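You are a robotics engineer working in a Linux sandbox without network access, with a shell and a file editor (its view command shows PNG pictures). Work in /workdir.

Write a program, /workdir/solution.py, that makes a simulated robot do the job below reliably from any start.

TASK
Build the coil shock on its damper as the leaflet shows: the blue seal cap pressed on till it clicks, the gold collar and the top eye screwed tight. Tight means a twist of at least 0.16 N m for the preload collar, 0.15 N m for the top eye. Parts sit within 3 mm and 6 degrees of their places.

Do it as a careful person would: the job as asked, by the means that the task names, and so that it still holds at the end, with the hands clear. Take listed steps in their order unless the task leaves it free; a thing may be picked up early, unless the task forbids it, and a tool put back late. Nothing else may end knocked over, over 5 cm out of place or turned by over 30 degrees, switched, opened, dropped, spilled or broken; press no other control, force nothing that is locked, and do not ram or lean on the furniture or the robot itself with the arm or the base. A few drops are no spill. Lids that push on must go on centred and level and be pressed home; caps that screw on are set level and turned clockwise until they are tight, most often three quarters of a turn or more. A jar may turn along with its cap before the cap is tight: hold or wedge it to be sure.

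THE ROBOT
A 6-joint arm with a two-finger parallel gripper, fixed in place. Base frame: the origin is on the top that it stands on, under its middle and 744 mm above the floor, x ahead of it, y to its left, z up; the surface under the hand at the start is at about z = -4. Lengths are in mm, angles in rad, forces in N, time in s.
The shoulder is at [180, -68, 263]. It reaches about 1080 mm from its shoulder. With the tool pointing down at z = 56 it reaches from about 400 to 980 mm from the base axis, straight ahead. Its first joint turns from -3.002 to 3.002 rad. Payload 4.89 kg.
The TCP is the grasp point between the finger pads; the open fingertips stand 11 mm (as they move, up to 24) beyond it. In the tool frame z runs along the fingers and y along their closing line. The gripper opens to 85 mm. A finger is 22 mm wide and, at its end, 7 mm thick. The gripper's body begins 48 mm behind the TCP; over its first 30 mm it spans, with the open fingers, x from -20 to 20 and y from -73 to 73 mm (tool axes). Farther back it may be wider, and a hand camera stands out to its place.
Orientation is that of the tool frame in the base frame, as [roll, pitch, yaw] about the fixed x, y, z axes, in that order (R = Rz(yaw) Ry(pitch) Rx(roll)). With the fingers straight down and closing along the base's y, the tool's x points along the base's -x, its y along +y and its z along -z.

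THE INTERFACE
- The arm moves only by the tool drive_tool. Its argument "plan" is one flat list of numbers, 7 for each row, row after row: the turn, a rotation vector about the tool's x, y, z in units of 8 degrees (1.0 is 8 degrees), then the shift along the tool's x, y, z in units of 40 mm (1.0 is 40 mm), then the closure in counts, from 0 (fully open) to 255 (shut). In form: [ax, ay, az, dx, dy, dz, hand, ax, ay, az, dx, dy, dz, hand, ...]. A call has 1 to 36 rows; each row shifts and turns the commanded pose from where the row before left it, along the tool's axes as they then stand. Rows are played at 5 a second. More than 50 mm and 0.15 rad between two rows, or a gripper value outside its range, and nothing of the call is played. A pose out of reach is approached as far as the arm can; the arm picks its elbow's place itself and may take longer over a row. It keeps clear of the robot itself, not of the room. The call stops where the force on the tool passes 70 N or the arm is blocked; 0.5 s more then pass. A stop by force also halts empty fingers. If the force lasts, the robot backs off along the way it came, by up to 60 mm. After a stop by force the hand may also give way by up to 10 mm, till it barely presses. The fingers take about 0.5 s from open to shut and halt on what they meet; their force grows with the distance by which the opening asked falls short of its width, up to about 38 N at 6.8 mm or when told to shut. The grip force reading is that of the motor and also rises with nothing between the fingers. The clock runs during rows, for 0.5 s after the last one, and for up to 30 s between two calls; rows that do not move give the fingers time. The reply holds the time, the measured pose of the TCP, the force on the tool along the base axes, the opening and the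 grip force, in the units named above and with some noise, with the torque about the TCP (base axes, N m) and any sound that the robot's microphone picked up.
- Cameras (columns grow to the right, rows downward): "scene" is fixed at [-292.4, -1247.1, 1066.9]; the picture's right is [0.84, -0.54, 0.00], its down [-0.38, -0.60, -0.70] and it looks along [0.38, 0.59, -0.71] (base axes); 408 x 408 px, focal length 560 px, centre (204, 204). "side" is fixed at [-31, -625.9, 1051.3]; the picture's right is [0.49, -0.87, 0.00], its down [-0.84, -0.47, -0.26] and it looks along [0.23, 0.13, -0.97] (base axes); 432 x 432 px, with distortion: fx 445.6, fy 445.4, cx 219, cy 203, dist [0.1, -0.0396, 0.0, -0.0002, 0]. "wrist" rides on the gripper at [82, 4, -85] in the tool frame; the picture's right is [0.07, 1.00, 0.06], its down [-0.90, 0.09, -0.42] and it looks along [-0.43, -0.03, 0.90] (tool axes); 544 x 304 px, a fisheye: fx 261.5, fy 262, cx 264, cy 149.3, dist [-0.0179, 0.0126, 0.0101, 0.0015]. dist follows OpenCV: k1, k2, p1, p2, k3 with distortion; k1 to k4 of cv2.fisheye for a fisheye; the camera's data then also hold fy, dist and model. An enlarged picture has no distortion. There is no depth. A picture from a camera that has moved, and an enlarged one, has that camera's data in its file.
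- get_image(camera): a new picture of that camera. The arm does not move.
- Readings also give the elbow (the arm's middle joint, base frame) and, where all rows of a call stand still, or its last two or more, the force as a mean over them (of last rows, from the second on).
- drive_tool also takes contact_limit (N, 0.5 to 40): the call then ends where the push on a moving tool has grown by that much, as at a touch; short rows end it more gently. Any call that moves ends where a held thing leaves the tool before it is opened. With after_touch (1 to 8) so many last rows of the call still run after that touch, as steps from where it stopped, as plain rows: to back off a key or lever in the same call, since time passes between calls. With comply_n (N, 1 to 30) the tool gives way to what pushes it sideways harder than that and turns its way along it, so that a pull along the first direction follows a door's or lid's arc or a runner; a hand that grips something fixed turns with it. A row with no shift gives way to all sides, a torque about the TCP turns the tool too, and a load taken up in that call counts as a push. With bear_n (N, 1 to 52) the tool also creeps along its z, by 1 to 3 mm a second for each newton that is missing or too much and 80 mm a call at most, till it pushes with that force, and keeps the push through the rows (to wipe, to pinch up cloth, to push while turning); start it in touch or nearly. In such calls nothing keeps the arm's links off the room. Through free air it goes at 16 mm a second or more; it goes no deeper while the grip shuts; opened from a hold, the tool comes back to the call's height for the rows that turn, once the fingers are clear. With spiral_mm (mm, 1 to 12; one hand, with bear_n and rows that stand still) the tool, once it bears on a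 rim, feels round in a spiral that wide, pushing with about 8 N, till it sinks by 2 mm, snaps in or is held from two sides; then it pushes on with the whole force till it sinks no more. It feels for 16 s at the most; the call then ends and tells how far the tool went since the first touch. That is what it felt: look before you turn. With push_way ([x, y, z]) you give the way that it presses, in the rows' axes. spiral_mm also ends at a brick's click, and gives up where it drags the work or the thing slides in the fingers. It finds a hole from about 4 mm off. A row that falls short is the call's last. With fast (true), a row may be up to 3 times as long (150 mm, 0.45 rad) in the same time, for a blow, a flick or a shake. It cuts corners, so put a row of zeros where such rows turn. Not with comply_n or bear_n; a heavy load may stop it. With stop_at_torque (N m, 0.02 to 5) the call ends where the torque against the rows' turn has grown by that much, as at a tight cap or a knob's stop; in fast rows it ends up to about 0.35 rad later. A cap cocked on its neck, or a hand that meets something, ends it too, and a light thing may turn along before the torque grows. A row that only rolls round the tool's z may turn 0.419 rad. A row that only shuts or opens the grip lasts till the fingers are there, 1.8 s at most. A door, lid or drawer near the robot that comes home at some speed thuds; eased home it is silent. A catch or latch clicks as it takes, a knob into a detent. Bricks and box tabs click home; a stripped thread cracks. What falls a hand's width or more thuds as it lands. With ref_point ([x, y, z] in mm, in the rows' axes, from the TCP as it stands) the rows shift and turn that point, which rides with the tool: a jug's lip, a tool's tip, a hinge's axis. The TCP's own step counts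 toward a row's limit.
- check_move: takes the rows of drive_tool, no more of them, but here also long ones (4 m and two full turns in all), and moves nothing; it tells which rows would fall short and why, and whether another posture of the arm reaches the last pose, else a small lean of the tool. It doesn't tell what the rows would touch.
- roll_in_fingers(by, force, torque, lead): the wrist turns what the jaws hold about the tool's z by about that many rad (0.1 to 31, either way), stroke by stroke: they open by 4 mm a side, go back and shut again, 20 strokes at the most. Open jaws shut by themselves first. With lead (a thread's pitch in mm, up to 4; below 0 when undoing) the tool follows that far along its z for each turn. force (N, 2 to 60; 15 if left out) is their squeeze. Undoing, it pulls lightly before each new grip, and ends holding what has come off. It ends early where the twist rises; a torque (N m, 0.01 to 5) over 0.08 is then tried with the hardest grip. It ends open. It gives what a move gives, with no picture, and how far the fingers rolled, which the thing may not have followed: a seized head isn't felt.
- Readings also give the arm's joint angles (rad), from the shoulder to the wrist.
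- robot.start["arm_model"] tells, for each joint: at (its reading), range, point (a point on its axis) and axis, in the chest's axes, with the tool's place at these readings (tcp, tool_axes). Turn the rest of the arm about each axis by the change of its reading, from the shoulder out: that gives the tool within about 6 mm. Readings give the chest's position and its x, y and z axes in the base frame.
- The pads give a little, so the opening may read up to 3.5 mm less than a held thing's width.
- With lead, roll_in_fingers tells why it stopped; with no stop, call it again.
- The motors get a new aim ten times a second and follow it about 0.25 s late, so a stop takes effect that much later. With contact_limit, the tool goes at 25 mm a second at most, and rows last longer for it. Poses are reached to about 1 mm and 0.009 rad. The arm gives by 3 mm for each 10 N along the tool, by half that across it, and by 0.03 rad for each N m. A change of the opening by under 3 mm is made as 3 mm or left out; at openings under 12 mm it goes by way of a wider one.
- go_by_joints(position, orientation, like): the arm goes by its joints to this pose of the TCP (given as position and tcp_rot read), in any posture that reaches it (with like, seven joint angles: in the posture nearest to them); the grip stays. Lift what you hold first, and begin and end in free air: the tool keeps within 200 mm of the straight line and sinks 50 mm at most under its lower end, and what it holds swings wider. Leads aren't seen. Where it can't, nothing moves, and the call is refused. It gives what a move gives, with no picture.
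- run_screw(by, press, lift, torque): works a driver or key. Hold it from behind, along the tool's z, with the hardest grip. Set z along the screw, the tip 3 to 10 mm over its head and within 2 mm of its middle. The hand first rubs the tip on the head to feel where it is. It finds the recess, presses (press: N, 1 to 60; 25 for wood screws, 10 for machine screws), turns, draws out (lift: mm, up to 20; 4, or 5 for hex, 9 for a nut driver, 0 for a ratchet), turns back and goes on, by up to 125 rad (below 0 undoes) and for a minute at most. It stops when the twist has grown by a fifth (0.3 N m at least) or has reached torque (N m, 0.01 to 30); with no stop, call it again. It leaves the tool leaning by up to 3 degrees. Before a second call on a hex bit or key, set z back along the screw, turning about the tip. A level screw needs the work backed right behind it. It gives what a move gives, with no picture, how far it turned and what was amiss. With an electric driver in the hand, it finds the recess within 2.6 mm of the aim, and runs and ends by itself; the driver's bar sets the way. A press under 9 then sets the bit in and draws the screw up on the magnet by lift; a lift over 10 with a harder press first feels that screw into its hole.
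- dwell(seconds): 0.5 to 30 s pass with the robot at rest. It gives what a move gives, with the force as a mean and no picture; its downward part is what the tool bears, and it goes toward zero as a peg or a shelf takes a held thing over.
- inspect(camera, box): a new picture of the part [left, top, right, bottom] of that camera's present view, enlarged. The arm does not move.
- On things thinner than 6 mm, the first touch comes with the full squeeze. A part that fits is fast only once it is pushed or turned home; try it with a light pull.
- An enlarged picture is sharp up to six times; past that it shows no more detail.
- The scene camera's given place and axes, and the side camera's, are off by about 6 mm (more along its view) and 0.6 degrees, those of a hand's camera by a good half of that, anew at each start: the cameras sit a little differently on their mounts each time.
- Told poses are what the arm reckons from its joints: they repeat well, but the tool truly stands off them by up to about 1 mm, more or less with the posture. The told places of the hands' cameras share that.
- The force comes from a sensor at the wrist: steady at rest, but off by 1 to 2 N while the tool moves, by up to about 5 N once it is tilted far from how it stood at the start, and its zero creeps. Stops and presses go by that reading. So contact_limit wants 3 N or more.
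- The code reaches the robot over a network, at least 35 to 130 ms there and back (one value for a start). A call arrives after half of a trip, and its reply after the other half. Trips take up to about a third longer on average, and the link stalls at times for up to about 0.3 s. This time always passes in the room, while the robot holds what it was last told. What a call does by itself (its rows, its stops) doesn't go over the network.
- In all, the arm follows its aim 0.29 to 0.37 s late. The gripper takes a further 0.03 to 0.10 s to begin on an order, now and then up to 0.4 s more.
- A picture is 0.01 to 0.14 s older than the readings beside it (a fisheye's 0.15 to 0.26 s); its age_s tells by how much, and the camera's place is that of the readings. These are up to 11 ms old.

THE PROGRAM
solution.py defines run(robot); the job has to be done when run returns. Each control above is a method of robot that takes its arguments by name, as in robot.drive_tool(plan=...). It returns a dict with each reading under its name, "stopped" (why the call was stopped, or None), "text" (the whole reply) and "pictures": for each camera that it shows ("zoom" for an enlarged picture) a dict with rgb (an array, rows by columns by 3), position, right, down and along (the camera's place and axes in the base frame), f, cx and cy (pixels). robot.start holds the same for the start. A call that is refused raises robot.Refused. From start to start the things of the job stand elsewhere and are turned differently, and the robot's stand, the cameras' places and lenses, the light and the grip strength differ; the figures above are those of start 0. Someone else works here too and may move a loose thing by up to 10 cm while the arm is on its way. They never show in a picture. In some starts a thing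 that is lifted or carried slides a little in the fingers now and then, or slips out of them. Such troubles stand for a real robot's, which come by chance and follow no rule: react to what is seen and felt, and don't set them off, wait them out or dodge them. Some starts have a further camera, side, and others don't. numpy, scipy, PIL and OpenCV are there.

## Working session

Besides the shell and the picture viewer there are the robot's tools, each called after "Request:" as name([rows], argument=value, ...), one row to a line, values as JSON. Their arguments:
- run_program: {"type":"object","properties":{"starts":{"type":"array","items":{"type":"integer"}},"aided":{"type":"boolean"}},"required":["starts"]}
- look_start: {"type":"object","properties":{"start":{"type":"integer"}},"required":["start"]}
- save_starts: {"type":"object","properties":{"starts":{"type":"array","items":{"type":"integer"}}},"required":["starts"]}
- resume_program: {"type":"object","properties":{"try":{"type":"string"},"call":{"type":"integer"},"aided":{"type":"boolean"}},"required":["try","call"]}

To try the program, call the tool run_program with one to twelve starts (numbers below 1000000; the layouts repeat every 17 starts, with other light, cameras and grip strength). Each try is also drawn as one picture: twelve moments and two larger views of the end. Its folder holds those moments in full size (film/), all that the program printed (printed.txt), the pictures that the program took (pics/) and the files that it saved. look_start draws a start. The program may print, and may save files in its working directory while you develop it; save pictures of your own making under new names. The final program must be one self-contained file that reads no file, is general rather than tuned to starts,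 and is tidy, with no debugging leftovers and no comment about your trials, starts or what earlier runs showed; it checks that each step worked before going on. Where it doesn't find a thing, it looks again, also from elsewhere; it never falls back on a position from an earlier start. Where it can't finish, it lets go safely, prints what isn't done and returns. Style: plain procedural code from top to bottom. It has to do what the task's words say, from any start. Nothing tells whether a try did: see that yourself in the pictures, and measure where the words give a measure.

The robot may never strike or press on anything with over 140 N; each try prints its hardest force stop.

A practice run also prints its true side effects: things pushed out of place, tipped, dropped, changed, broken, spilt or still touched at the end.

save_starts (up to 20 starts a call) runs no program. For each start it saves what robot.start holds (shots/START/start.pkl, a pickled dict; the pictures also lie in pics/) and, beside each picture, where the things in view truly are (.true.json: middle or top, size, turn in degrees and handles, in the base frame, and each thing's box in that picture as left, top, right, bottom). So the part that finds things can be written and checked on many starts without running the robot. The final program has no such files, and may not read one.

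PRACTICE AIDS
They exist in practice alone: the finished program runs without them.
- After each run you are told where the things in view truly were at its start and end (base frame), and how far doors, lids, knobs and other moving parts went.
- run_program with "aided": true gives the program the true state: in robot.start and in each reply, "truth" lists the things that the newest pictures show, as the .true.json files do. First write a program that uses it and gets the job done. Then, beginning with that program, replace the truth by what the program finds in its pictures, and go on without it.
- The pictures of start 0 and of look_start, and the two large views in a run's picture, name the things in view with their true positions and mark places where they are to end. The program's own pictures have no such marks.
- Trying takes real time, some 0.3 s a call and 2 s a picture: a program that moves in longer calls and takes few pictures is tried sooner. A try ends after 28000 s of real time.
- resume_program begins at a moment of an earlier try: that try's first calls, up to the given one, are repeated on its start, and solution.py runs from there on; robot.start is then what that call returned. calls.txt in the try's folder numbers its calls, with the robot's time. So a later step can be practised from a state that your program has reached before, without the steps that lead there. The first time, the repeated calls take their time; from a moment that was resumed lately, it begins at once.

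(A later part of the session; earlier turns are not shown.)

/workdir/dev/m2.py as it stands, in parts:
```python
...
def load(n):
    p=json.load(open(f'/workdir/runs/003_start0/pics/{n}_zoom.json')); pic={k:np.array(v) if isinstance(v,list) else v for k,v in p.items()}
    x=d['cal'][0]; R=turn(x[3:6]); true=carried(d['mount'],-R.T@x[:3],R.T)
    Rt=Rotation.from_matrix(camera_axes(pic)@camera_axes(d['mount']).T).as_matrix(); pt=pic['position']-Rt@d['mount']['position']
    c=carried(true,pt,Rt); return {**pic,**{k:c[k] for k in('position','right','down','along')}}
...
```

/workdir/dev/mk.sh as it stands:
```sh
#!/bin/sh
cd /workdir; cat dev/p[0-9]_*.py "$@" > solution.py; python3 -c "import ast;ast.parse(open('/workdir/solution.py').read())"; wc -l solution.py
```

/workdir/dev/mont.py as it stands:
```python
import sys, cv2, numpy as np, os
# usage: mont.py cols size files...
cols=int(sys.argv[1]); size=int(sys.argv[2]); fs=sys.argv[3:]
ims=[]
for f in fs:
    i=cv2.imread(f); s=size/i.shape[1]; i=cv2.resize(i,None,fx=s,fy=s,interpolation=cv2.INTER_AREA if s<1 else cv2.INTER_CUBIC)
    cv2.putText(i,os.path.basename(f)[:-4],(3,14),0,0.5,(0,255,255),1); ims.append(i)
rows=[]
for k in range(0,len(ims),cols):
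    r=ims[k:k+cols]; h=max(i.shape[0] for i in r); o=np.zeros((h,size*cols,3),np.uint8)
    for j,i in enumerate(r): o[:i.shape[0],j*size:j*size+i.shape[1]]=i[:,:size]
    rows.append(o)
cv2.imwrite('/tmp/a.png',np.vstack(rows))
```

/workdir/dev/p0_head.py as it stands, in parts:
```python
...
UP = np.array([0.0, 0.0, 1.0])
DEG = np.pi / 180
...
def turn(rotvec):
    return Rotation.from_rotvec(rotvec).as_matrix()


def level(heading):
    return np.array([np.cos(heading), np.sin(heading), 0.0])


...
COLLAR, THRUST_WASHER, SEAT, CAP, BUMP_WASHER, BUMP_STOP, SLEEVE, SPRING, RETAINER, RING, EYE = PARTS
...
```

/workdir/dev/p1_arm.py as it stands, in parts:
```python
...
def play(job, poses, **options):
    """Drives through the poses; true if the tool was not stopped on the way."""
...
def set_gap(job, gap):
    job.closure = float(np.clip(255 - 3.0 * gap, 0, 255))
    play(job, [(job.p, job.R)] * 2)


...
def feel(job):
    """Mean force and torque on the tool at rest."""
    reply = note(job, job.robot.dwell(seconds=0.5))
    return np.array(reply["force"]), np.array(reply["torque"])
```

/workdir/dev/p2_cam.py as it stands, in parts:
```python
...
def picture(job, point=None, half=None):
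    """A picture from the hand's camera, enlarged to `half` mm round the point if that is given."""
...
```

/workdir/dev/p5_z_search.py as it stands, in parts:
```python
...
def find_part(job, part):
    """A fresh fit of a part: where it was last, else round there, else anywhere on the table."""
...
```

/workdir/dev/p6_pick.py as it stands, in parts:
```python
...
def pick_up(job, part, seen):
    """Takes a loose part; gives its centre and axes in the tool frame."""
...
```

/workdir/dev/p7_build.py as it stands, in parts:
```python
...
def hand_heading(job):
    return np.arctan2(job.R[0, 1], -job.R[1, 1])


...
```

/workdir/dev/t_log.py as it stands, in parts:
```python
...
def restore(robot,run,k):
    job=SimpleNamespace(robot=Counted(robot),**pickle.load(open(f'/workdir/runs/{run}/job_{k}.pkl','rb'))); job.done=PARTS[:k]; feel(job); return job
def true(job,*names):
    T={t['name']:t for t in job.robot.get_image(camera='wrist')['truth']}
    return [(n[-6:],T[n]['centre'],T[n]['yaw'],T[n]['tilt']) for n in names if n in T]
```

```bash
cd /workdir && ls runs/027_start41 | tr '\n' ' '; sed -n 415,460p runs/026_start41/log.txt | cut -c1-220; python3 dev/mont.py 3 450 runs/027_start41/side.jpg runs/027_start41/f00*.jpg
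```

```text
calls.txt f001.jpg f002.jpg film film.png log.txt pics printed.txt side.jpg solution.py   1099 #881  === INSTALL 8 spring retainer real 1248 cpu 90
  1102 #882  examine  spring retainer [ 519.4 -600.1   12.5] {
  1105 #885   is spring retainer <[ 520.  -600.6   11.2] ax[-0.0, 0.0, 1.0] score=0.80 merit=0.91 f101>
  1105 #885   mark  spring retainer [ 520.  -600.6   11.2] .. -> None 
  1105 #885  } examine -> <[ 520.  -600.6   11.2] ax[-0.0, 0.0, 1.0] score=0.80 merit=0.91 f101> TRUE [519.0, -600.0, 13.0] yaw -106.0 tilt 0
  1105 #885  pick_up  spring retainer <[ 520.  -600.6   11.2] ax[-0.0, 0.0, 1.0] score=0.80 merit=0.91 f101> {
  1107 #887   hover  spring retainer <[ 520.  -600.6   11.2] ax[-0.0, 0.0, 1.0] score=0.80 merit=0.91 f101> -> [.. 5.26 0.38] head -6 lean 22 gap 84.9
  1107 #888   fit pick_up <[ 519.8 -600.1   11.7] ax[-0.0, 0.0, 1.0] score=0.79 f102>
  1121 #898  } pick_up -> <[-4.   0.  21.2] ax[0.38, -0.0, -0.93]> head -7 lean 22 gap 49.6
  1122 #900   !  stopped in row 5: the held thing left the tool; the commanded pose is now the measured one [ 444.  -516.6  149.4] [1.2, 0.3, 1.3] 40.0
  1122 #900  free_hand  spring retainer the part left the fingers {
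  1123 #901  } free_hand -> None head -4 lean 22 gap 40.0
  1125 #902  examine  spring retainer [ 444.  -516.6    4.2] {
  1127 #905  } examine -> None TRUE [500.0, -570.0, 13.0] yaw -100.0 tilt 1
  1132 #912  search  spring retainer [pic pic] {
  1132 #912   examine  spring retainer [ 502.1 -569.5    6.1] {
  1135 #915    is spring retainer <[ 499.8 -569.7   13.6] ax[0.0, 0.0, 1.0] score=0.84 merit=0.95 f103>
  1135 #915    mark  spring retainer [ 499.8 -569.7   13.6] .. -> None 
  1135 #915   } examine -> <[ 499.8 -569.7   13.6] ax[0.0, 0.0, 1.0] score=0.84 merit=0.95 f103> TRUE [500.0, -570.0, 13.0] yaw -100.0 tilt 1
  1135 #915  } search -> <[ 499.8 -569.7   13.6] ax[0.0, 0.0, 1.0] score=0.84 merit=0.95 f103> head -31 lean -0 gap 84.9
  1135 #915  pick_up  spring retainer <[ 499.8 -569.7   13.6] ax[0.0, 0.0, 1.0] score=0.84 merit=0.95 f103> {
  1140 #917   hover  spring retainer <[ 499.8 -569.7   13.6] ax[0.0, 0.0, 1.0] score=0.84 merit=0.95 f103> -> [.. 2.25 0.38] head 1 lean 22 gap 84.9
  1140 #918   fit pick_up <[ 500.8 -570.    12.4] ax[0.0, 0.0, 1.0] score=0.73 f104>
  1154 #929  } pick_up -> <[-4.1  0.  21.2] ax[0.37, -0.0, -0.93]> head 1 lean 22 gap 49.6
  1156 #931  carry_to_rod  spring retainer <[-4.1  0.  21.2] ax[0.37, -0.0, -0.93]> 0 -> None head -0 lean 21 gap 48.7
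  1156 #931  sight_held  spring retainer <[-4.1  0.  21.2] ax[0.37, -0.0, -0.93]> {
  1156 #932   fit sight_held <[-4.4  0.2 22.4] ax[0.37, -0.0, -0.93] score=0.20 f105>
  1156 #932   fit sight_held <[-1.7  0.1 20.3] ax[0.4, -0.06, -0.92] score=0.22 f106>
  1156 #932   fit sight_held <[-9.2  0.4 18.2] ax[-0.16, -0.03, -0.99] score=0.44 f107>
  1156 #932  } sight_held -> <[-8.4  0.4 17.3] ax[-0.16, -0.03, -0.99] score=0.44 f107> head -0 lean 21 gap 48.7
  1156 #933   fit sight_rod <[ 329.9 -375.5  -10.8] ax[0.0, 0.0, 1.0] score=0.92 f108>
  1156 #933  sight_rod  -> True [ 329.9 -375.5  -10.8]
  1156 #933  lower_onto_rod  spring retainer <[-8.4  0.4 17.3] ax[-0.16, -0.03, -0.99] score=0.44 f107> {
  1161 #936   sink  [-7.7  0.5 21.9] 189 4 5 -> True [ 0.  -0.5] z 189.0
  1165 #938    !  stopped in row 11: the force on the tool changed by as much as was asked; the commanded po [ 322.8 -366.5  202.1] [3.7, -5.0, -2.6] 48.7
  1165 #938   sink  [-7.7  0.5 21.9] 181 0.60 -> False [-0.6 -0.2] z 182.2
  1168 #939   bear_down  4 2 -> None {'spiral_mm': 2} [ 329.5 -371.8  200.2] [1.0, 0.7, 0.0] {'the tool went since the first touch': [7.0, -5.7, -2.2]}
  1168 #939   sink  [-7.7  0.5 21.9] 181 0.60 -> True [ 5.9 -5.2] z 180.2
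  1170 #940    !  stopped in row 2: the force on the tool changed by as much as was asked; the commanded pos [ 329.8 -371.9  199.8] [0.3, 0.4, -1.7] 48.7
  1170 #940   sink  [-7.7  0.5 21.9] 164.90 4 5 -> False [ 6.2 -5.3] z 179.8
  1171 #941    !  stopped in row 5: the force on the tool changed by as much as was asked; the commanded pos [ 329.4 -371.4  199.7] [1.3, 0.1, -1.4] 48.7
  1171 #941   sink  [-7.7  0.5 21.9] 156.90 0.60 -> False [ 5.8 -4.8] z 179.7
  1188 #942   bear_down  4 2 -> None {'spiral_mm': 2} [ 331.6 -373.5  198.3] [-0.3, 0.6, 1.2] {'the tool went since the first touch': [2.5, -1.6, -1.3]}
  1190 #943    !  stopped in row 4: the force on the tool changed by as much as was asked; the commanded pos [ 331.3 -373.6  198.4] [-0.1, 0.3, -0.5] 48.4
  1190 #943   sink  [-7.7  0.5 21.9] 156.90 0.60 -> False [ 7.4 -7.3] z 178.6
  1207 #944   bear_down  6 2 -> None {'spiral_mm': 3} [ 331.6 -376.   197.1] [0.1, 3.6, 3.4] {'the tool went since the first touch': [0.2, -2.1, -1.4]}
```

View /tmp/a.png

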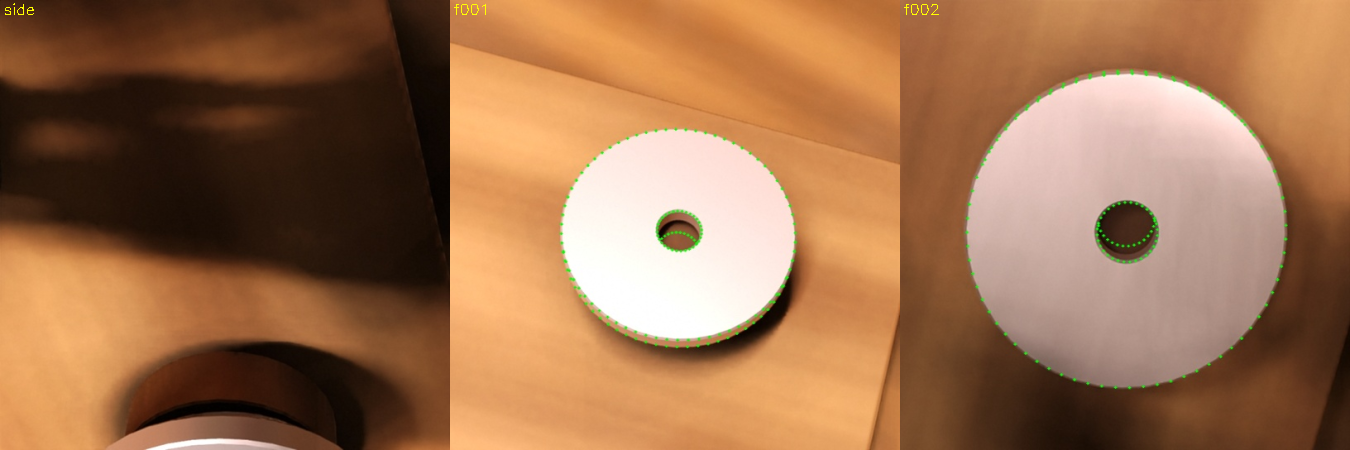

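```bash
cd /workdir && python3 - <<'E'
import json,glob
for s in range(17):
    fs=glob.glob(f'shots/{s}/**/*.true.json',recursive=True)+glob.glob(f'shots/{s+17}/**/*.true.json',recursive=True)
    T={}
    for f in fs:
        d=json.load(open(f))
        d=d if isinstance(d,list) else d.get('things',d)
        for t in d: T[t['name']]=t
    print(s,[(n[-6:],T[n]['foot_top_z']) for n in ('shock damper','spring seat','preload collar','spring retainer','thrust washer','collar board') if n in T])
E
cat > dev/t_a.py <<'E'
def run(robot):
    job=restore(robot,'026_start41',8); part=RETAINER; job.missed=[]
    set_gap(job,85)
    global shift
    _shift=shift
    def shift(job,by,step=20,**k):
        if job.load and step==4:
            c=job.p+job.R@np.array(job.load[1][:3])
            def rep(i):
                F,M=feel(job); print(job.p,F,(M+np.cross(job.p-c,F)/1000)*100,job.gap,true(job,part.name,'collar board') if i%2 else '')
            rep(1)
            p0,R0=job.p,job.R
            for i in range(1,21):
                S=turn(UP*3*DEG*i); play(job,[(c+S@(p0-c)+max(0,i-4)*0.5*UP,S@R0)]); rep(i)
            _shift(job,20*UP,4); rep(1)
            p=picture(job,c,40); cv2.imwrite('side.jpg',p['rgb'][...,::-1])
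            return True
        if job.load: return True
        return _shift(job,by,step,**k)
    seen=find_part(job,part); print('free',feel(job))
    held=pick_up(job,part,seen)
E
dev/mk.sh dev/t_log.py dev/t_a.py
```

```text
0 [('damper', [-4.0, 181.0]), ('g seat', [12.0, 21.0]), ('collar', [5.0, 16.0]), ('tainer', [5.0, 14.0]), ('washer', [16.0, 18.0])]
1 [('damper', [-9.0, 175.0]), ('g seat', [10.0, 18.0]), ('collar', [1.0, 12.0]), ('tainer', [1.0, 10.0]), ('washer', [14.0, 16.0]), (' board', [-9.0, 17.0])]
2 [('damper', [0.0, 185.0]), ('g seat', [10.0, 19.0]), ('collar', [18.0, 29.0]), ('tainer', [10.0, 19.0]), ('washer', [23.0, 25.0])]
3 [('damper', [-5.0, 182.0]), ('g seat', [12.0, 21.0]), ('collar', [4.0, 15.0]), ('tainer', [-12.0, 24.0]), ('washer', [16.0, 18.0]), (' board', [-5.0, 19.0])]
4 [('damper', [-7.0, 189.0]), ('g seat', [9.0, 19.0]), ('collar', [2.0, 13.0]), ('tainer', [2.0, 11.0]), ('washer', [-2.0, 27.0]), (' board', [-7.0, 16.0])]
5 [('damper', [-6.0, 181.0]), ('g seat', [3.0, 12.0]), ('collar', [3.0, 14.0]), ('tainer', [12.0, 21.0]), ('washer', [16.0, 18.0])]
6 [('damper', [-7.0, 181.0]), ('g seat', [10.0, 19.0]), ('collar', [2.0, 13.0]), ('tainer', [2.0, 11.0]), ('washer', [14.0, 16.0])]
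7 [('damper', [-10.0, 185.0]), ('g seat', [0.0, 9.0]), ('collar', [0.0, 11.0]), ('tainer', [8.0, 18.0]), ('washer', [13.0, 15.0])]
8 [('damper', [-1.0, 186.0]), ('g seat', [16.0, 25.0]), ('collar', [8.0, 19.0]), ('tainer', [8.0, 17.0]), ('washer', [20.0, 22.0])]
9 [('damper', [-2.0, 200.0]), ('g seat', [7.0, 16.0]), ('collar', [14.0, 26.0]), ('tainer', [7.0, 16.0]), ('washer', [18.0, 21.0]), (' board', [-2.0, 21.0])]
10 [('damper', [-1.0, 198.0]), ('g seat', [8.0, 17.0]), ('collar', [16.0, 28.0]), ('tainer', [8.0, 17.0]), ('washer', [20.0, 22.0]), (' board', [-1.0, 23.0])]
11 [('damper', [-6.0, 191.0]), ('g seat', [12.0, 22.0]), ('collar', [4.0, 15.0]), ('tainer', [4.0, 13.0]), ('washer', [16.0, 18.0])]
12 [('damper', [-5.0, 185.0]), ('g seat', [4.0, 14.0]), ('collar', [13.0, 24.0]), ('tainer', [4.0, 14.0]), ('washer', [17.0, 19.0])]
13 [('damper', [-4.0, 182.0]), ('g seat', [14.0, 23.0]), ('collar', [6.0, 17.0]), ('tainer', [6.0, 15.0]), ('washer', [18.0, 20.0])]
14 [('damper', [-9.0, 182.0]), ('g seat', [0.0, 9.0]), ('collar', [8.0, 19.0]), ('tainer', [0.0, 9.0]), ('washer', [11.0, 14.0]), (' board', [-9.0, 14.0])]
15 [('damper', [-7.0, 187.0]), ('g seat', [10.0, 19.0]), ('collar', [2.0, 13.0]), ('tainer', [2.0, 11.0]), ('washer', [13.0, 15.0])]
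16 [('damper', [-1.0, 191.0]), ('g seat', [15.0, 24.0]), ('collar', [8.0, 19.0]), ('tainer', [-2.0, 13.0]), ('washer', [19.0, 21.0])]
1531 solution.py
```

Request:
resume_program(try="026_start41", call=881, aided=true)

```text
start 41: the program ran to its end; ended at 1166 s after 76 calls; force stops 0; side effects: sh retainer is still touched; picture: runs/028_start41/film.png
truly, at the start (base frame, mm): shock damper middle [327.0, -380.0, 87.0], turned -125.0 degrees; thrust washer middle [449.0, -213.0, 14.0], turned -89.0 degrees; spring seat middle [474.0, -118.0, 4.0], turned -11.0 degrees; bump washer middle [375.0, -667.0, 14.0], turned 109.0 degrees; bump stop middle [319.0, -227.0, 9.0], turned -96.0 degrees; dust sleeve middle [334.0, -529.0, 32.0], turned -20.0 degrees; coil spring middle [342.0, -117.0, 42.0], turned -148.0 degrees; spring retainer middle [519.0, -600.0, 13.0], turned -105.0 degrees; rebound ring middle [396.0, -212.0, 4.0], turned -59.0 degrees; preload collar middle [474.0, -653.0, 6.0], turned 114.0 degrees; seal cap middle [343.0, -640.0, 5.0], turned -11.0 degrees; top eye middle [413.0, -582.0, 10.0], turned 72.0 degrees; collar board middle [427.0, -585.0, 3.0], turned -65.0 degrees
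truly, at the end (base frame, mm): shock damper middle [330.0, -375.0, 87.0], turned -127.0 degrees; spring seat middle [330.0, -375.0, 79.0], turned 18.0 degrees; dust sleeve middle [330.0, -375.0, 116.0], turned -18.0 degrees; coil spring middle [330.0, -375.0, 120.0], turned -175.0 degrees; spring retainer middle [518.0, -601.0, 41.0], turned -61.0 degrees; rebound ring middle [396.0, -212.0, 4.0], turned -59.0 degrees; preload collar middle [330.0, -375.0, 67.0], turned -132.0 degrees; top eye middle [420.0, -643.0, 25.0], turned 105.0 degrees; collar board middle [434.0, -637.0, 20.0], turned -33.0 degrees; teal club shirt middle [602.0, -840.0, 25.0], its own corners (two of the hem, then the upper outer ends) [[656.0, -804.0, -9.0], [616.0, -860.0, -9.0], [496.0, -850.0, -8.0], [571.0, -806.0, -9.0]], the middle of its top edge [583.0, -822.0, 67.0], 17% lying open; shock leaflet middle [673.0, -259.0, 123.0], turned -75.0 degrees
2.1 -603.    33.2] [0.4 0.8 0.7] [-24.8  -0.3   7.3] 49.9 [('tainer', [519.0, -600.0, 13.0], -106.0, 0), (' board', [427.0, -585.0, 3.0], -65.0, 0)]
[ 522.3 -603.1   33.6] [1.  0.9 0.9] [-20.1   7.9   6.5] 49.6 [('tainer', [519.0, -600.0, 13.0], -105.0, 0), (' board', [427.0, -585.0, 3.0], -65.0, 0)]
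[ 522.4 -602.9   33.5] [0.7 1.4 0.9] [-20.2   7.2   6.5] 49.6 
[ 522.6 -602.5   33. ] [-0.5  2.1  3.3] [-26.   -5.    5.5] 49.3 [('tainer', [519.0, -600.0, 13.0], -104.0, 0), (' board', [427.0, -585.0, 3.0], -65.0, 0)]
[ 523.1 -602.4   33. ] [0.4 0.6 1.2] [-18.5  -3.6   7.3] 48.7 
[ 522.5 -602.1   33. ] [2.  3.  1.6] [-23.4   4.7  11.2] 48.4 [('tainer', [518.0, -599.0, 13.0], -103.0, 0), (' board', [426.0, -584.0, 3.0], -65.0, 0)]
[ 522.5 -602.1   34.2] [ 1.7  0.5 -1.7] [-16.8   6.2   8.4] 47.7 
[ 522.1 -602.4   34.4] [ 0.6  0.7 -1.4] [-21.2  -4.4   9.3] 47.7 [('tainer', [517.0, -600.0, 14.0], -99.0, 0), (' board', [424.0, -588.0, 4.0], -63.0, 0)]
[ 523.6 -601.6   35.1] [ 1.7  0.3 -1.9] [-12.4  13.6   8.3] 47.7 
[ 522.7 -602.    36.1] [ 1.1  0.7 -2. ] [-12.3   8.2   3.4] 47.7 [('tainer', [518.0, -600.0, 16.0], -94.0, 1), (' board', [424.0, -595.0, 5.0], -59.0, 1)]
[ 523.7 -601.3   35.7] [ 0.7  0.7 -2. ] [-18.4   5.4   6.3] 47.7 
[ 522.7 -601.4   37. ] [ 0.1  0.6 -2.7] [-11.2  15.    6.2] 47.7 [('tainer', [518.0, -600.0, 17.0], -88.0, 1), (' board', [424.0, -603.0, 5.0], -54.0, 1)]
[ 523.4 -601.    37.1] [ 1.   1.  -2.7] [-18.3   8.4   6.4] 47.7 
[ 523.3 -600.6   37.6] [ 2.3  0.9 -2. ] [-18.2  18.5  10.4] 47.7 [('tainer', [518.0, -600.0, 17.0], -82.0, 1), (' board', [425.0, -611.0, 5.0], -49.0, 1)]
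[ 523.  -601.6   38.3] [ 1.   0.8 -2.7] [-15.7   9.5   9.4] 47.7 
[ 523.1 -600.1   39. ] [ 0.9  1.2 -2.2] [-25.2  10.1  11.4] 47.7 [('tainer', [518.0, -600.0, 19.0], -76.0, 1), (' board', [426.0, -617.0, 6.0], -45.0, 1)]
[ 523.5 -600.1   39.3] [ 1.1  0.4 -2.7] [-9.1 13.   2.1] 47.7 
[ 523.5 -600.9   39.5] [ 0.3  0.2 -2.6] [-8.4 16.8  2.1] 47.7 [('tainer', [518.0, -601.0, 19.0], -70.0, 1), (' board', [428.0, -626.0, 6.0], -40.0, 2)]
[ 523.2 -599.8   39.8] [ 1.3  0.4 -2.3] [-14.2  18.3   1.1] 47.7 
[ 523.3 -599.4   41.4] [ 1.9  1.  -2.6] [-14.1  25.4  -0.8] 47.7 [('tainer', [518.0, -600.0, 21.0], -64.0, 1), (' board', [431.0, -633.0, 7.0], -35.0, 2)]
[ 522.9 -600.3   40.5] [-0.2  0.4 -2.8] [-13.1   9.3  -3.9] 47.7 
[ 523.2 -599.6   61.2] [ 0.8  0.8 -3.3] [-15.1  21.    0.2] 47.7 [('tainer', [518.0, -601.0, 41.0], -61.0, 5), (' board', [434.0, -637.0, 20.0], -33.0, 6)]
```

```bash
cd /workdir && ls runs/028_start41/film | head -20; python3 dev/mont.py 2 600 runs/028_start41/side.jpg runs/027_start41/side.jpg; grep -n "spring seat" runs/026_start35/log.txt | head -5 | cut -c1-200;  grep -n "spring seat" runs/026_start36/log.txt | head -5 | cut -c1-200
```

```text
00_1099s.png
01_1099s.png
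02_1099s.png
03_1158s.png
04_1158s.png
05_1158s.png
06_1158s.png
07_1158s.png
08_1158s.png
09_1166s.png
10_1166s.png
11_1166s.png
38:    86 #62     is spring seat <[ 304.5 -281.1    5.5] ax[-0.01, -0.01, -1.0] score=0.51 merit=0.62>
48:    96 #65   search  spring seat [pic pic pic] {
49:    96 #65    examine  spring seat [ 347.  -744.1    8.1] {
50:   104 #68     is spring seat <[ 345.5 -745.1   14.8] ax[-0.0, 0.0, 1.0] score=0.87 merit=1.00 f013>
52:   113 #71     is spring seat <[ 345.7 -745.8   14.9] ax[-0.0, 0.0, 1.0] score=0.84 merit=0.97 f015>
33:    73 #58     is spring seat <[ 431.3 -593.1   15.7] ax[-0.0, 0.0, -1.0] score=0.55 merit=0.62>
43:    79 #61   search  spring seat [pic pic pic] {
44:    79 #61    examine  spring seat [ 396.5 -253.3   18.4] {
45:    88 #64     is spring seat <[ 394.3 -254.2   16.5] ax[0.0, 0.0, 1.0] score=0.89 merit=1.02 f011>
48:    88 #64     mark  spring seat [ 394.3 -254.2   16.5] .. -> None 
```

View /tmp/a.png

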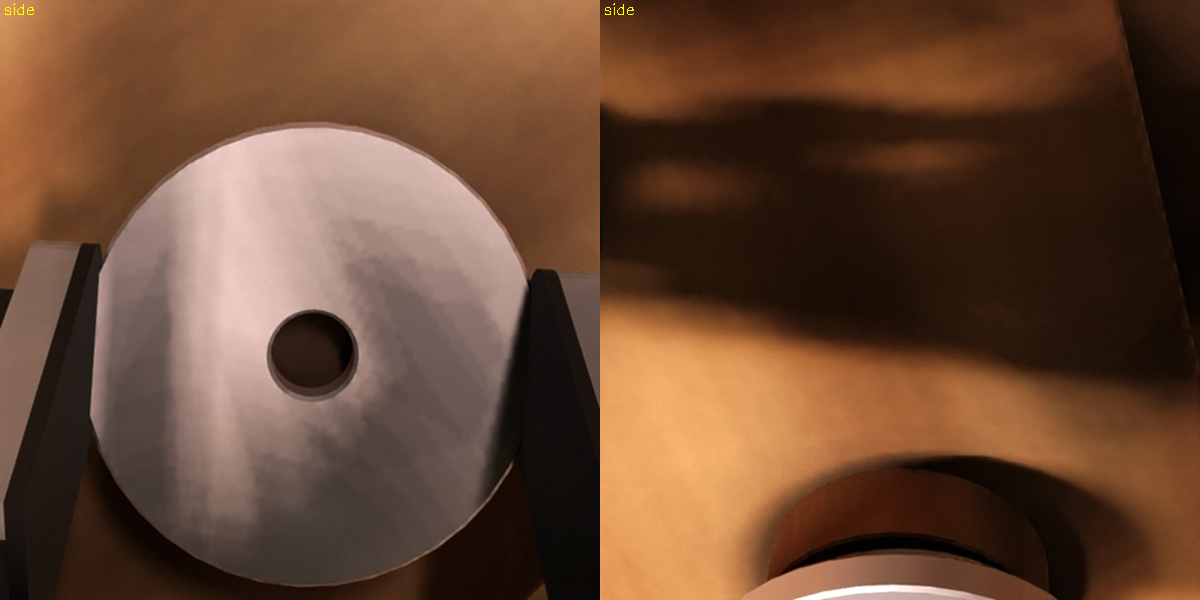

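```bash
cd /workdir; grep -n "spring seat\|fit pick_up" runs/026_start35/log.txt | sed -n 5,14p | cut -c1-160; grep -n "spring seat" runs/026_start36/log.txt | sed -n 5,10p | cut -c1-160; python3 dev/mont.py 3 500 runs/026_start35/f013.jpg runs/026_start35/f015.jpg runs/026_start36/f011.jpg
```

```text
52:   113 #71     is spring seat <[ 345.7 -745.8   14.9] ax[-0.0, 0.0, 1.0] score=0.84 merit=0.97 f015>
55:   113 #71     mark  spring seat [ 345.7 -745.8   14.9] .. -> None 
61:   122 #74     is spring seat <[ 391.8 -319.2   11.7] ax[0.01, 0.01, -1.0] score=0.77 merit=0.90 f020>
64:   130 #77     is spring seat <[ 390.2 -320.3    7.1] ax[-0.09, -0.05, -0.99] score=0.58 merit=0.71>
96:   201 #101   is spring seat <[ 190.4 -707.5   15.1] ax[0.03, -0.01, -1.0] score=0.69 merit=0.81 f028>
102:   220 #108   fit pick_up <[ 185.6 -706.3    8.8] ax[0.0, 0.0, 1.0] score=0.79 f030>
287:   713 #634   fit pick_up <[ 392.2 -318.8   13.9] ax[0.0, 0.0, 1.0] score=0.67 f051>
306:   751 #661  === INSTALL 2 spring seat real 802 cpu 87
307:   753 #662  examine  spring seat [ 345.7 -745.8   14.9] {
308:   756 #665   is spring seat <[ 345.6 -745.2   14.8] ax[-0.0, 0.0, 1.0] score=0.87 merit=1.01 f056>
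48:    88 #64     mark  spring seat [ 394.3 -254.2   16.5] .. -> None 
54:    94 #67     is spring seat <[ 481.7 -184.5   20.8] ax[0.02, -0.02, -1.0] score=0.65 merit=0.77 f016>
166:   479 #294  === INSTALL 2 spring seat real 509 cpu 50
167:   481 #295  examine  spring seat [ 394.3 -254.2   16.5] {
168:   483 #298   is spring seat <[ 397.5 -262.9   15.8] ax[0.0, 0.0, 1.0] score=0.85 merit=0.97 f046>
170:   483 #298   mark  spring seat [ 397.5 -262.9   15.8] .. -> None 
```

View /tmp/a.png

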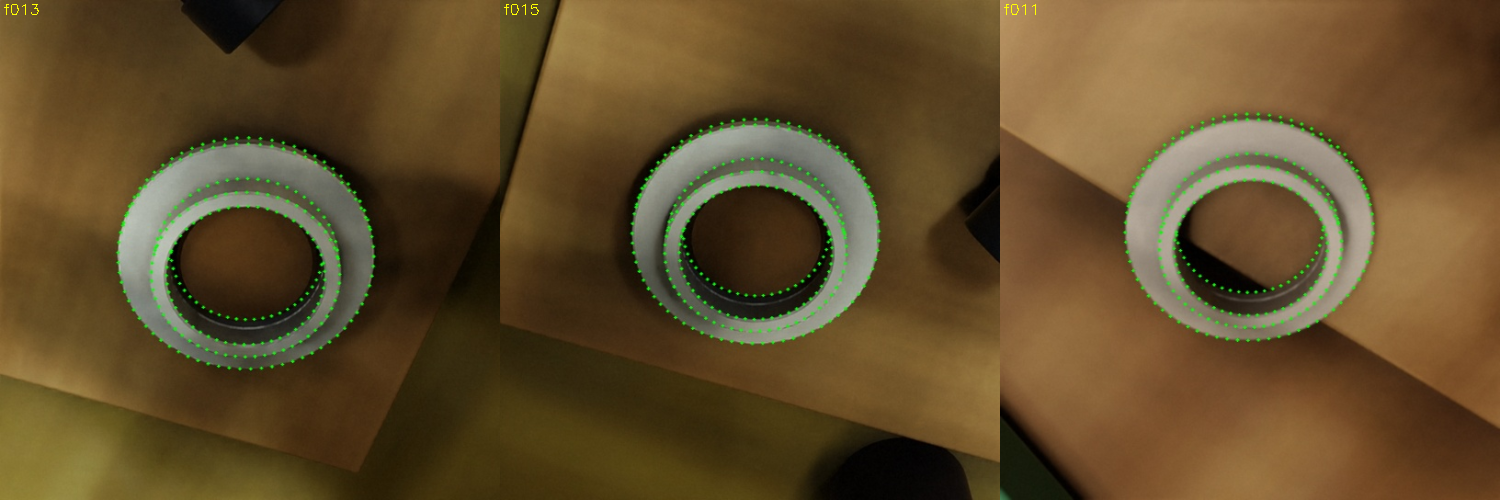

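```bash
cd /workdir && grep "} pick_up" runs/026_start35/log.txt runs/026_start36/log.txt runs/026_start41/log.txt | cut -c1-150 | awk '{print $1,$NF}' | tr '\n' ' ' | sed 's/runs.026_start//g;s/.log.txt://g'
cat > dev/t_a.py <<'E'
def run(robot):
    job=restore(robot,'026_start41',8); part=RETAINER; job.missed=[]
    set_gap(job,85)
    global shift
    _shift=shift
    def shift(job,by,step=20,**k):
        if job.load and step==4:
            c=job.p+job.R@np.array(job.load[0][:3])
            def rep(i):
                F,M=feel(job); print(job.p,F,(M+np.cross(job.p-c,F)/1000)*100,job.gap,true(job,part.name,'collar board') if i%2==0 else '')
            rep(0)
            ax=level(hand_heading(job)); side=np.cross(ax,UP)
            for s in (1,-1):
                p0,R0=job.p,job.R
                piv=job.p+job.R@np.array(job.load[0][:3])+s*18*job.R[:,1]*np.sign(job.R[:,1]@side)
                for i in range(1,7):
                    S=turn(s*ax*2*DEG*i); play(job,[(piv+S@(p0-piv),S@R0)]); rep(i)
            _shift(job,40*UP,4); rep(0)
            _shift(job,-50*ax,10)
            p=picture(job,c,40); cv2.imwrite('side.jpg',p['rgb'][...,::-1])
            return True
        if job.load: return True
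        return _shift(job,by,step,**k)
    seen=find_part(job,part); print('free',feel(job))
    held=pick_up(job,part,seen)
E
dev/mk.sh dev/t_log.py dev/t_a.py
```

```text
35 48.8 35 44.8 35 33.2 35 26.8 35 24.0 35 23.6 35 32.0 35 47.2 35 46.4 35 25.6 35 24.4 36 49.3 36 46.0 36 33.7 36 26.4 36 22.9 36 22.9 36 34.1 36 46.4 36 45.5 36 26.0 36 24.9 41 52.1 41 49.6 41 34.7 41 27.9 41 25.7 41 25.1 41 34.1 41 50.5 41 49.6 41 49.6 1535 solution.py
```

Request:
resume_program(try="026_start41", call=881, aided=true)

```text
start 41: the program ran to its end; ended at 1153 s after 57 calls; force stops 0; side effects: sh retainer is still touched; picture: runs/029_start41/film.png
truly, at the start (base frame, mm): shock damper middle [327.0, -380.0, 87.0], turned -125.0 degrees; thrust washer middle [449.0, -213.0, 14.0], turned -89.0 degrees; spring seat middle [474.0, -118.0, 4.0], turned -11.0 degrees; bump washer middle [375.0, -667.0, 14.0], turned 109.0 degrees; bump stop middle [319.0, -227.0, 9.0], turned -96.0 degrees; dust sleeve middle [334.0, -529.0, 32.0], turned -20.0 degrees; coil spring middle [342.0, -117.0, 42.0], turned -148.0 degrees; spring retainer middle [519.0, -600.0, 13.0], turned -105.0 degrees; rebound ring middle [396.0, -212.0, 4.0], turned -59.0 degrees; preload collar middle [474.0, -653.0, 6.0], turned 114.0 degrees; seal cap middle [343.0, -640.0, 5.0], turned -11.0 degrees; top eye middle [413.0, -582.0, 10.0], turned 72.0 degrees; collar board middle [427.0, -585.0, 3.0], turned -65.0 degrees
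truly, at the end (base frame, mm): shock damper middle [330.0, -375.0, 87.0], turned -127.0 degrees; spring seat middle [330.0, -375.0, 79.0], turned 18.0 degrees; dust sleeve middle [330.0, -375.0, 116.0], turned -18.0 degrees; coil spring middle [330.0, -375.0, 120.0], turned -175.0 degrees; spring retainer middle [547.0, -641.0, 60.0], turned -104.0 degrees; rebound ring middle [396.0, -212.0, 4.0], turned -59.0 degrees; preload collar middle [330.0, -375.0, 67.0], turned -132.0 degrees; top eye middle [414.0, -584.0, 10.0], turned 73.0 degrees; collar board middle [428.0, -586.0, 3.0], turned -64.0 degrees; teal club shirt middle [602.0, -840.0, 25.0], its own corners (two of the hem, then the upper outer ends) [[656.0, -804.0, -9.0], [616.0, -860.0, -9.0], [496.0, -850.0, -8.0], [571.0, -806.0, -9.0]], the middle of its top edge [583.0, -822.0, 67.0], 17% lying open; shock leaflet middle [673.0, -259.0, 123.0], turned -75.0 degrees
free (array([0.2, 0.5, 0.6]), array([-0.1,  0. ,  0. ]))
[ 522.1 -603.3   32.5] [-0.6 -1.   2.1] [-20.1   7.1   7.6] 49.6 [('tainer', [520.0, -599.0, 13.0], -106.0, 0), (' board', [427.0, -584.0, 3.0], -65.0, 0)]
[ 523.7 -602.5   33. ] [0.6 1.5 1.2] [-19.1  -9.9   7.7] 49.6 
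[ 523.1 -602.3   33.6] [1.2 1.3 0.7] [-29.6  -2.1  12.6] 49.6 [('tainer', [520.0, -599.0, 14.0], -105.0, 2), (' board', [427.0, -584.0, 3.0], -65.0, 0)]
[ 524.2 -602.2   34.3] [ 0.3  1.8 -0.1] [-0.8 -7.1  1.8] 49.6 
[ 525.1 -601.1   35.3] [ 0.7  0.3 -0.2] [-10.8 -14.9   4.2] 49.6 [('tainer', [521.0, -599.0, 14.0], -105.0, 4), (' board', [428.0, -585.0, 3.0], -64.0, 0)]
[ 526.3 -601.    35.5] [0.  0.6 0.9] [ -5.8 -15.6   4.4] 49.6 
[ 527.2 -600.    36.2] [1.6 2.2 1.8] [-16.3   8.3  -0.5] 49.6 [('tainer', [521.0, -599.0, 15.0], -104.0, 6), (' board', [428.0, -586.0, 3.0], -64.0, 0)]
[ 526.3 -600.3   36.6] [-1.1  3.1  1.6] [-19.1  -0.2   8.9] 49.6 
[ 525.9 -601.6   37.7] [0.9 0.3 0.4] [-13.    9.5   8.3] 49.6 [('tainer', [521.0, -600.0, 17.0], -103.0, 4), (' board', [428.0, -586.0, 3.0], -64.0, 0)]
[ 524.9 -601.2   38.2] [ 1.1  0.6 -0.2] [-16.8  14.5  10.4] 49.6 
[ 524.5 -601.    39. ] [1.1 0.  0.3] [-9.  12.4  9.1] 49.6 [('tainer', [521.0, -598.0, 18.0], -103.0, 5), (' board', [428.0, -586.0, 3.0], -64.0, 0)]
[ 523.8 -602.1   39.7] [1.1 1.5 0.2] [-31.9  12.5  13.8] 49.6 
[ 523.4 -603.    40.5] [1.5 1.  0. ] [-23.3  20.   13.7] 49.6 [('tainer', [521.0, -599.0, 19.0], -104.0, 7), (' board', [428.0, -586.0, 3.0], -64.0, 0)]
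[ 523.2 -602.8   81.1] [0.6 0.6 0.4] [-22.5   6.3   8.3] 49.6 [('tainer', [521.0, -599.0, 60.0], -104.0, 7), (' board', [428.0, -586.0, 3.0], -64.0, 0)]
```

View /workdir/runs/029_start41/side.jpg

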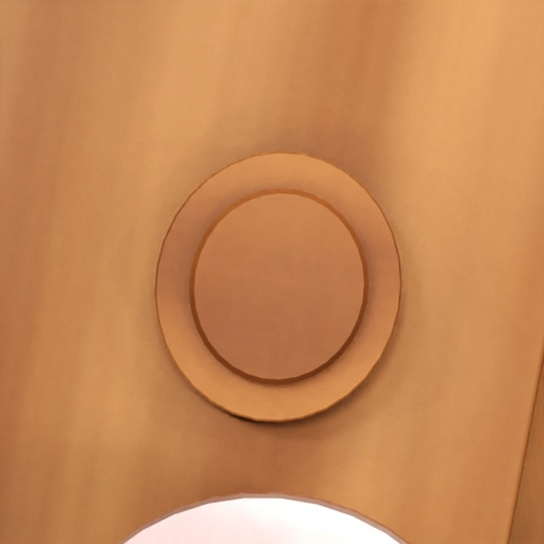

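```bash
cd /workdir && sed -n 263,290p runs/026_start36/log.txt | cut -c1-200; echo ...; sed -n 429,475p runs/026_start36/log.txt | cut -c1-200
```

```text
   692 #430  === INSTALL 5 bump stop real 726 cpu 61
   693 #431  examine  bump stop [ 494.  -231.4   20. ] {
   695 #434  } examine -> None TRUE [533.0, -265.0, 12.0] yaw -127.0 tilt 90
   703 #441  search  bump stop [pic pic] {
   703 #441   examine  bump stop [ 532.8 -265.6   18.4] {
   706 #444    is bump stop <[ 533.  -265.3   14.1] ax[-0.8, 0.6, 0.02] score=0.66 merit=0.78 f066>
   706 #444    is rebound ring <[ 534.9 -266.8    9. ] ax[-0.81, 0.59, 0.03] score=0.57 merit=0.63>
   706 #444    mark  bump stop [ 533.  -265.3   14.1] .. -> None 
   706 #444   } examine -> <[ 533.  -265.3   14.1] ax[-0.8, 0.6, 0.02] score=0.66 merit=0.78 f066> TRUE [533.0, -265.0, 12.0] yaw -127.0 tilt 90
   706 #444  } search -> <[ 533.  -265.3   14.1] ax[-0.8, 0.6, 0.02] score=0.66 merit=0.78 f066> head -25 lean 42 gap 85.1
   706 #444  pick_up  bump stop <[ 533.  -265.3   14.1] ax[-0.8, 0.6, 0.02] score=0.66 merit=0.78 f066> {
   713 #446   hover  bump stop <[ 533.  -265.3   14.1] ax[-0.8, 0.6, 0.02] score=0.66 merit=0.78 f066> -> [.. 0.03 0.99] head -8 lean -32 gap 85.1
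   713 #447   fit pick_up <[ 531.5 -263.7   12.2] ax[-0.8, 0.6, 0.02] score=0.71 f067>
   726 #458   !  stopped in row 3: the force on the tool changed by as much as was asked; the commanded pos [ 525.2 -259.    31.5] [4.6, -2.4, 0.7] 37.2
   726 #458  free_hand  bump stop the fingers met something above the bump stop {
   728 #459  } free_hand -> None head -7 lean -32 gap 37.6
   729 #460  examine  bump stop [ 533.  -265.3   14.1] {
   733 #463   is bump stop <[ 534.3 -271.2   23.5] ax[0.03, 0.46, -0.88] score=0.47 merit=0.57>
   733 #463   is rebound ring <[ 535.4 -268.9   14.2] ax[-0.81, 0.59, 0.03] score=0.56 merit=0.61>
   740 #466   is bump stop <[ 532.  -263.8   12.9] ax[-0.8, 0.6, 0.01] score=0.72 merit=0.83 f068>
   740 #466   mark  bump stop [ 532.  -263.8   12.9] .. -> None 
   740 #466  } examine -> <[ 532.  -263.8   12.9] ax[-0.8, 0.6, 0.01] score=0.72 merit=0.83 f068> TRUE [533.0, -265.0, 12.0] yaw -127.0 tilt 90
   740 #466  pick_up  bump stop <[ 532.  -263.8   12.9] ax[-0.8, 0.6, 0.01] score=0.72 merit=0.83 f068> {
   744 #468   hover  bump stop <[ 532.  -263.8   12.9] ax[-0.8, 0.6, 0.01] score=0.72 merit=0.83 f068> -> [.. 0.02 0.99] head -8 lean -32 gap 85.1
   744 #469   fit pick_up <[ 531.6 -263.9   12.2] ax[-0.8, 0.6, 0.01] score=0.72 f069>
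   751 #474   !  stopped in row 2: the force on the tool changed by as much as was asked; the commanded pos [ 525.3 -259.9   28.5] [1.8, 0.3, 0.4] 37.2
   755 #477  } pick_up -> <[ 2.2 -0.  18.7] ax[0.84, 0.0, -0.55]> head -8 lean -33 gap 22.9
   759 #479  carry_to_rod  bump stop <[ 2.2 -0.  18.7] ax[0.84, 0.0, -0.55]> 0 -> None head 0 lean 57 gap 22.9
...
  1063 #692  === INSTALL 10 top eye real 1257 cpu 88
  1064 #693  examine  top eye [125.1 -94.5   6. ] {
  1070 #696  } examine -> None TRUE [388.0, -543.0, 19.0] yaw -122.0 tilt 98
  1077 #703  search  top eye [pic pic] {
  1077 #703   examine  top eye [196.7 100.8  18.4] {
  1082 #706   } examine -> None TRUE [388.0, -543.0, 19.0] yaw -122.0 tilt 98
  1082 #706   examine  top eye [127.7  73.8  18.4] {
  1084 #710    is top eye <[133.5 101.2  39.8] ax[0.04, -0.99, 0.17] score=0.59 merit=0.70>
  1084 #710    mark  top eye [133.5 101.2  39.8] .. -> None 
  1084 #710   } examine -> <[133.5 101.2  39.8] ax[0.04, -0.99, 0.17] score=0.59 merit=0.70> TRUE [388.0, -543.0, 19.0] yaw -122.0 tilt 98
  1084 #710  } search -> <[133.5 101.2  39.8] ax[0.04, -0.99, 0.17] score=0.59 merit=0.70> head 1 lean 42 gap 85.1
  1084 #710  pick_up  top eye <[133.5 101.2  39.8] ax[0.04, -0.99, 0.17] score=0.59 merit=0.70> {
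  1084 #710  free_hand  top eye there is no room to take the top eye {
  1087 #711  } free_hand -> None head 1 lean 42 gap 85.1
  1088 #712  examine  top eye [133.5 101.2  39.8] {
  1090 #715  } examine -> None TRUE [388.0, -543.0, 19.0] yaw -122.0 tilt 98
  1099 #722  search  top eye [pic pic] {
  1099 #722   examine  top eye [ 136.7 -151.2   18.4] {
  1104 #726   } examine -> None TRUE [388.0, -543.0, 19.0] yaw -122.0 tilt 98
  1104 #726   examine  top eye [ 28.7 154.8  18.4] {
  1112 #729   } examine -> None TRUE [388.0, -543.0, 19.0] yaw -122.0 tilt 98
  1112 #729   examine  top eye [ 28.7 -31.2  18.4] {
  1123 #737   } examine -> None TRUE [388.0, -543.0, 19.0] yaw -122.0 tilt 98
  1123 #737   examine  top eye [ 85.7 202.8  18.4] {
  1132 #740   } examine -> None TRUE [388.0, -543.0, 19.0] yaw -122.0 tilt 98
  1132 #740   examine  top eye [184.7 229.8  18.4] {
  1137 #743   } examine -> None TRUE [388.0, -543.0, 19.0] yaw -122.0 tilt 98
  1137 #743  } search -> None head 1 lean 42 gap 85.1
  1170 #769  search  top eye [pic pic pic] {
  1170 #769   examine  top eye [ 133.7 -166.2   18.4] {
  1174 #772    is top eye <[ 149.1 -164.4   54.7] ax[0.11, -0.03, 0.99] score=0.56 merit=0.61>
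  1181 #775    is top eye <[ 136.9 -171.7   23.6] ax[-0.2, 0.96, -0.2] score=0.54 merit=0.57>
  1187 #778   } examine -> None TRUE [388.0, -543.0, 19.0] yaw -122.0 tilt 98
  1187 #778   examine  top eye [121.7 -76.2  18.4] {
  1191 #781   } examine -> None TRUE [388.0, -543.0, 19.0] yaw -122.0 tilt 98
  1191 #781   examine  top eye [ 391.7 -547.2   18.4] {
  1201 #784    is top eye <[ 383.1 -540.8   18.5] ax[-0.85, 0.51, -0.14] score=0.83 merit=0.96 f098>
  1201 #784    mark  top eye [ 383.1 -540.8   18.5] .. -> None 
  1201 #784   } examine -> <[ 383.1 -540.8   18.5] ax[-0.85, 0.51, -0.14] score=0.83 merit=0.96 f098> TRUE [388.0, -543.0, 19.0] yaw -122.0 tilt 98
  1201 #784  } search -> <[ 383.1 -540.8   18.5] ax[-0.85, 0.51, -0.14] score=0.83 merit=0.96 f098> head 26 lean 42 gap 85.1
  1201 #784  pick_up  top eye <[ 383.1 -540.8   18.5] ax[-0.85, 0.51, -0.14] score=0.83 merit=0.96 f098> {
  1206 #786   hover  top eye <[ 383.1 -540.8   18.5] ax[-0.85, 0.51, -0.14] score=0.83 merit=0.96 f098> -> [.. 0.00 1.05] head 28 lean -38 gap 85.1
  1206 #787   fit pick_up <[ 381.9 -539.4   18.9] ax[-0.85, 0.51, -0.14] score=0.80 f099>
  1225 #803  } pick_up -> <[ 5.7  0.  20.7] ax[0.87, -0.0, -0.5]> head 27 lean -39 gap 24.9
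  1231 #805  carry_to_rod  top eye <[ 5.7  0.  20.7] ax[0.87, -0.0, -0.5]> 75 -> None head 67 lean 60 gap 24.9
  1231 #805  sight_held  top eye <[ 5.7  0.  20.7] ax[0.87, -0.0, -0.5]> {
  1231 #806   fit sight_held <[ 4.  -0.1 22. ] ax[0.87, -0.0, -0.5] score=0.73 f100>
```

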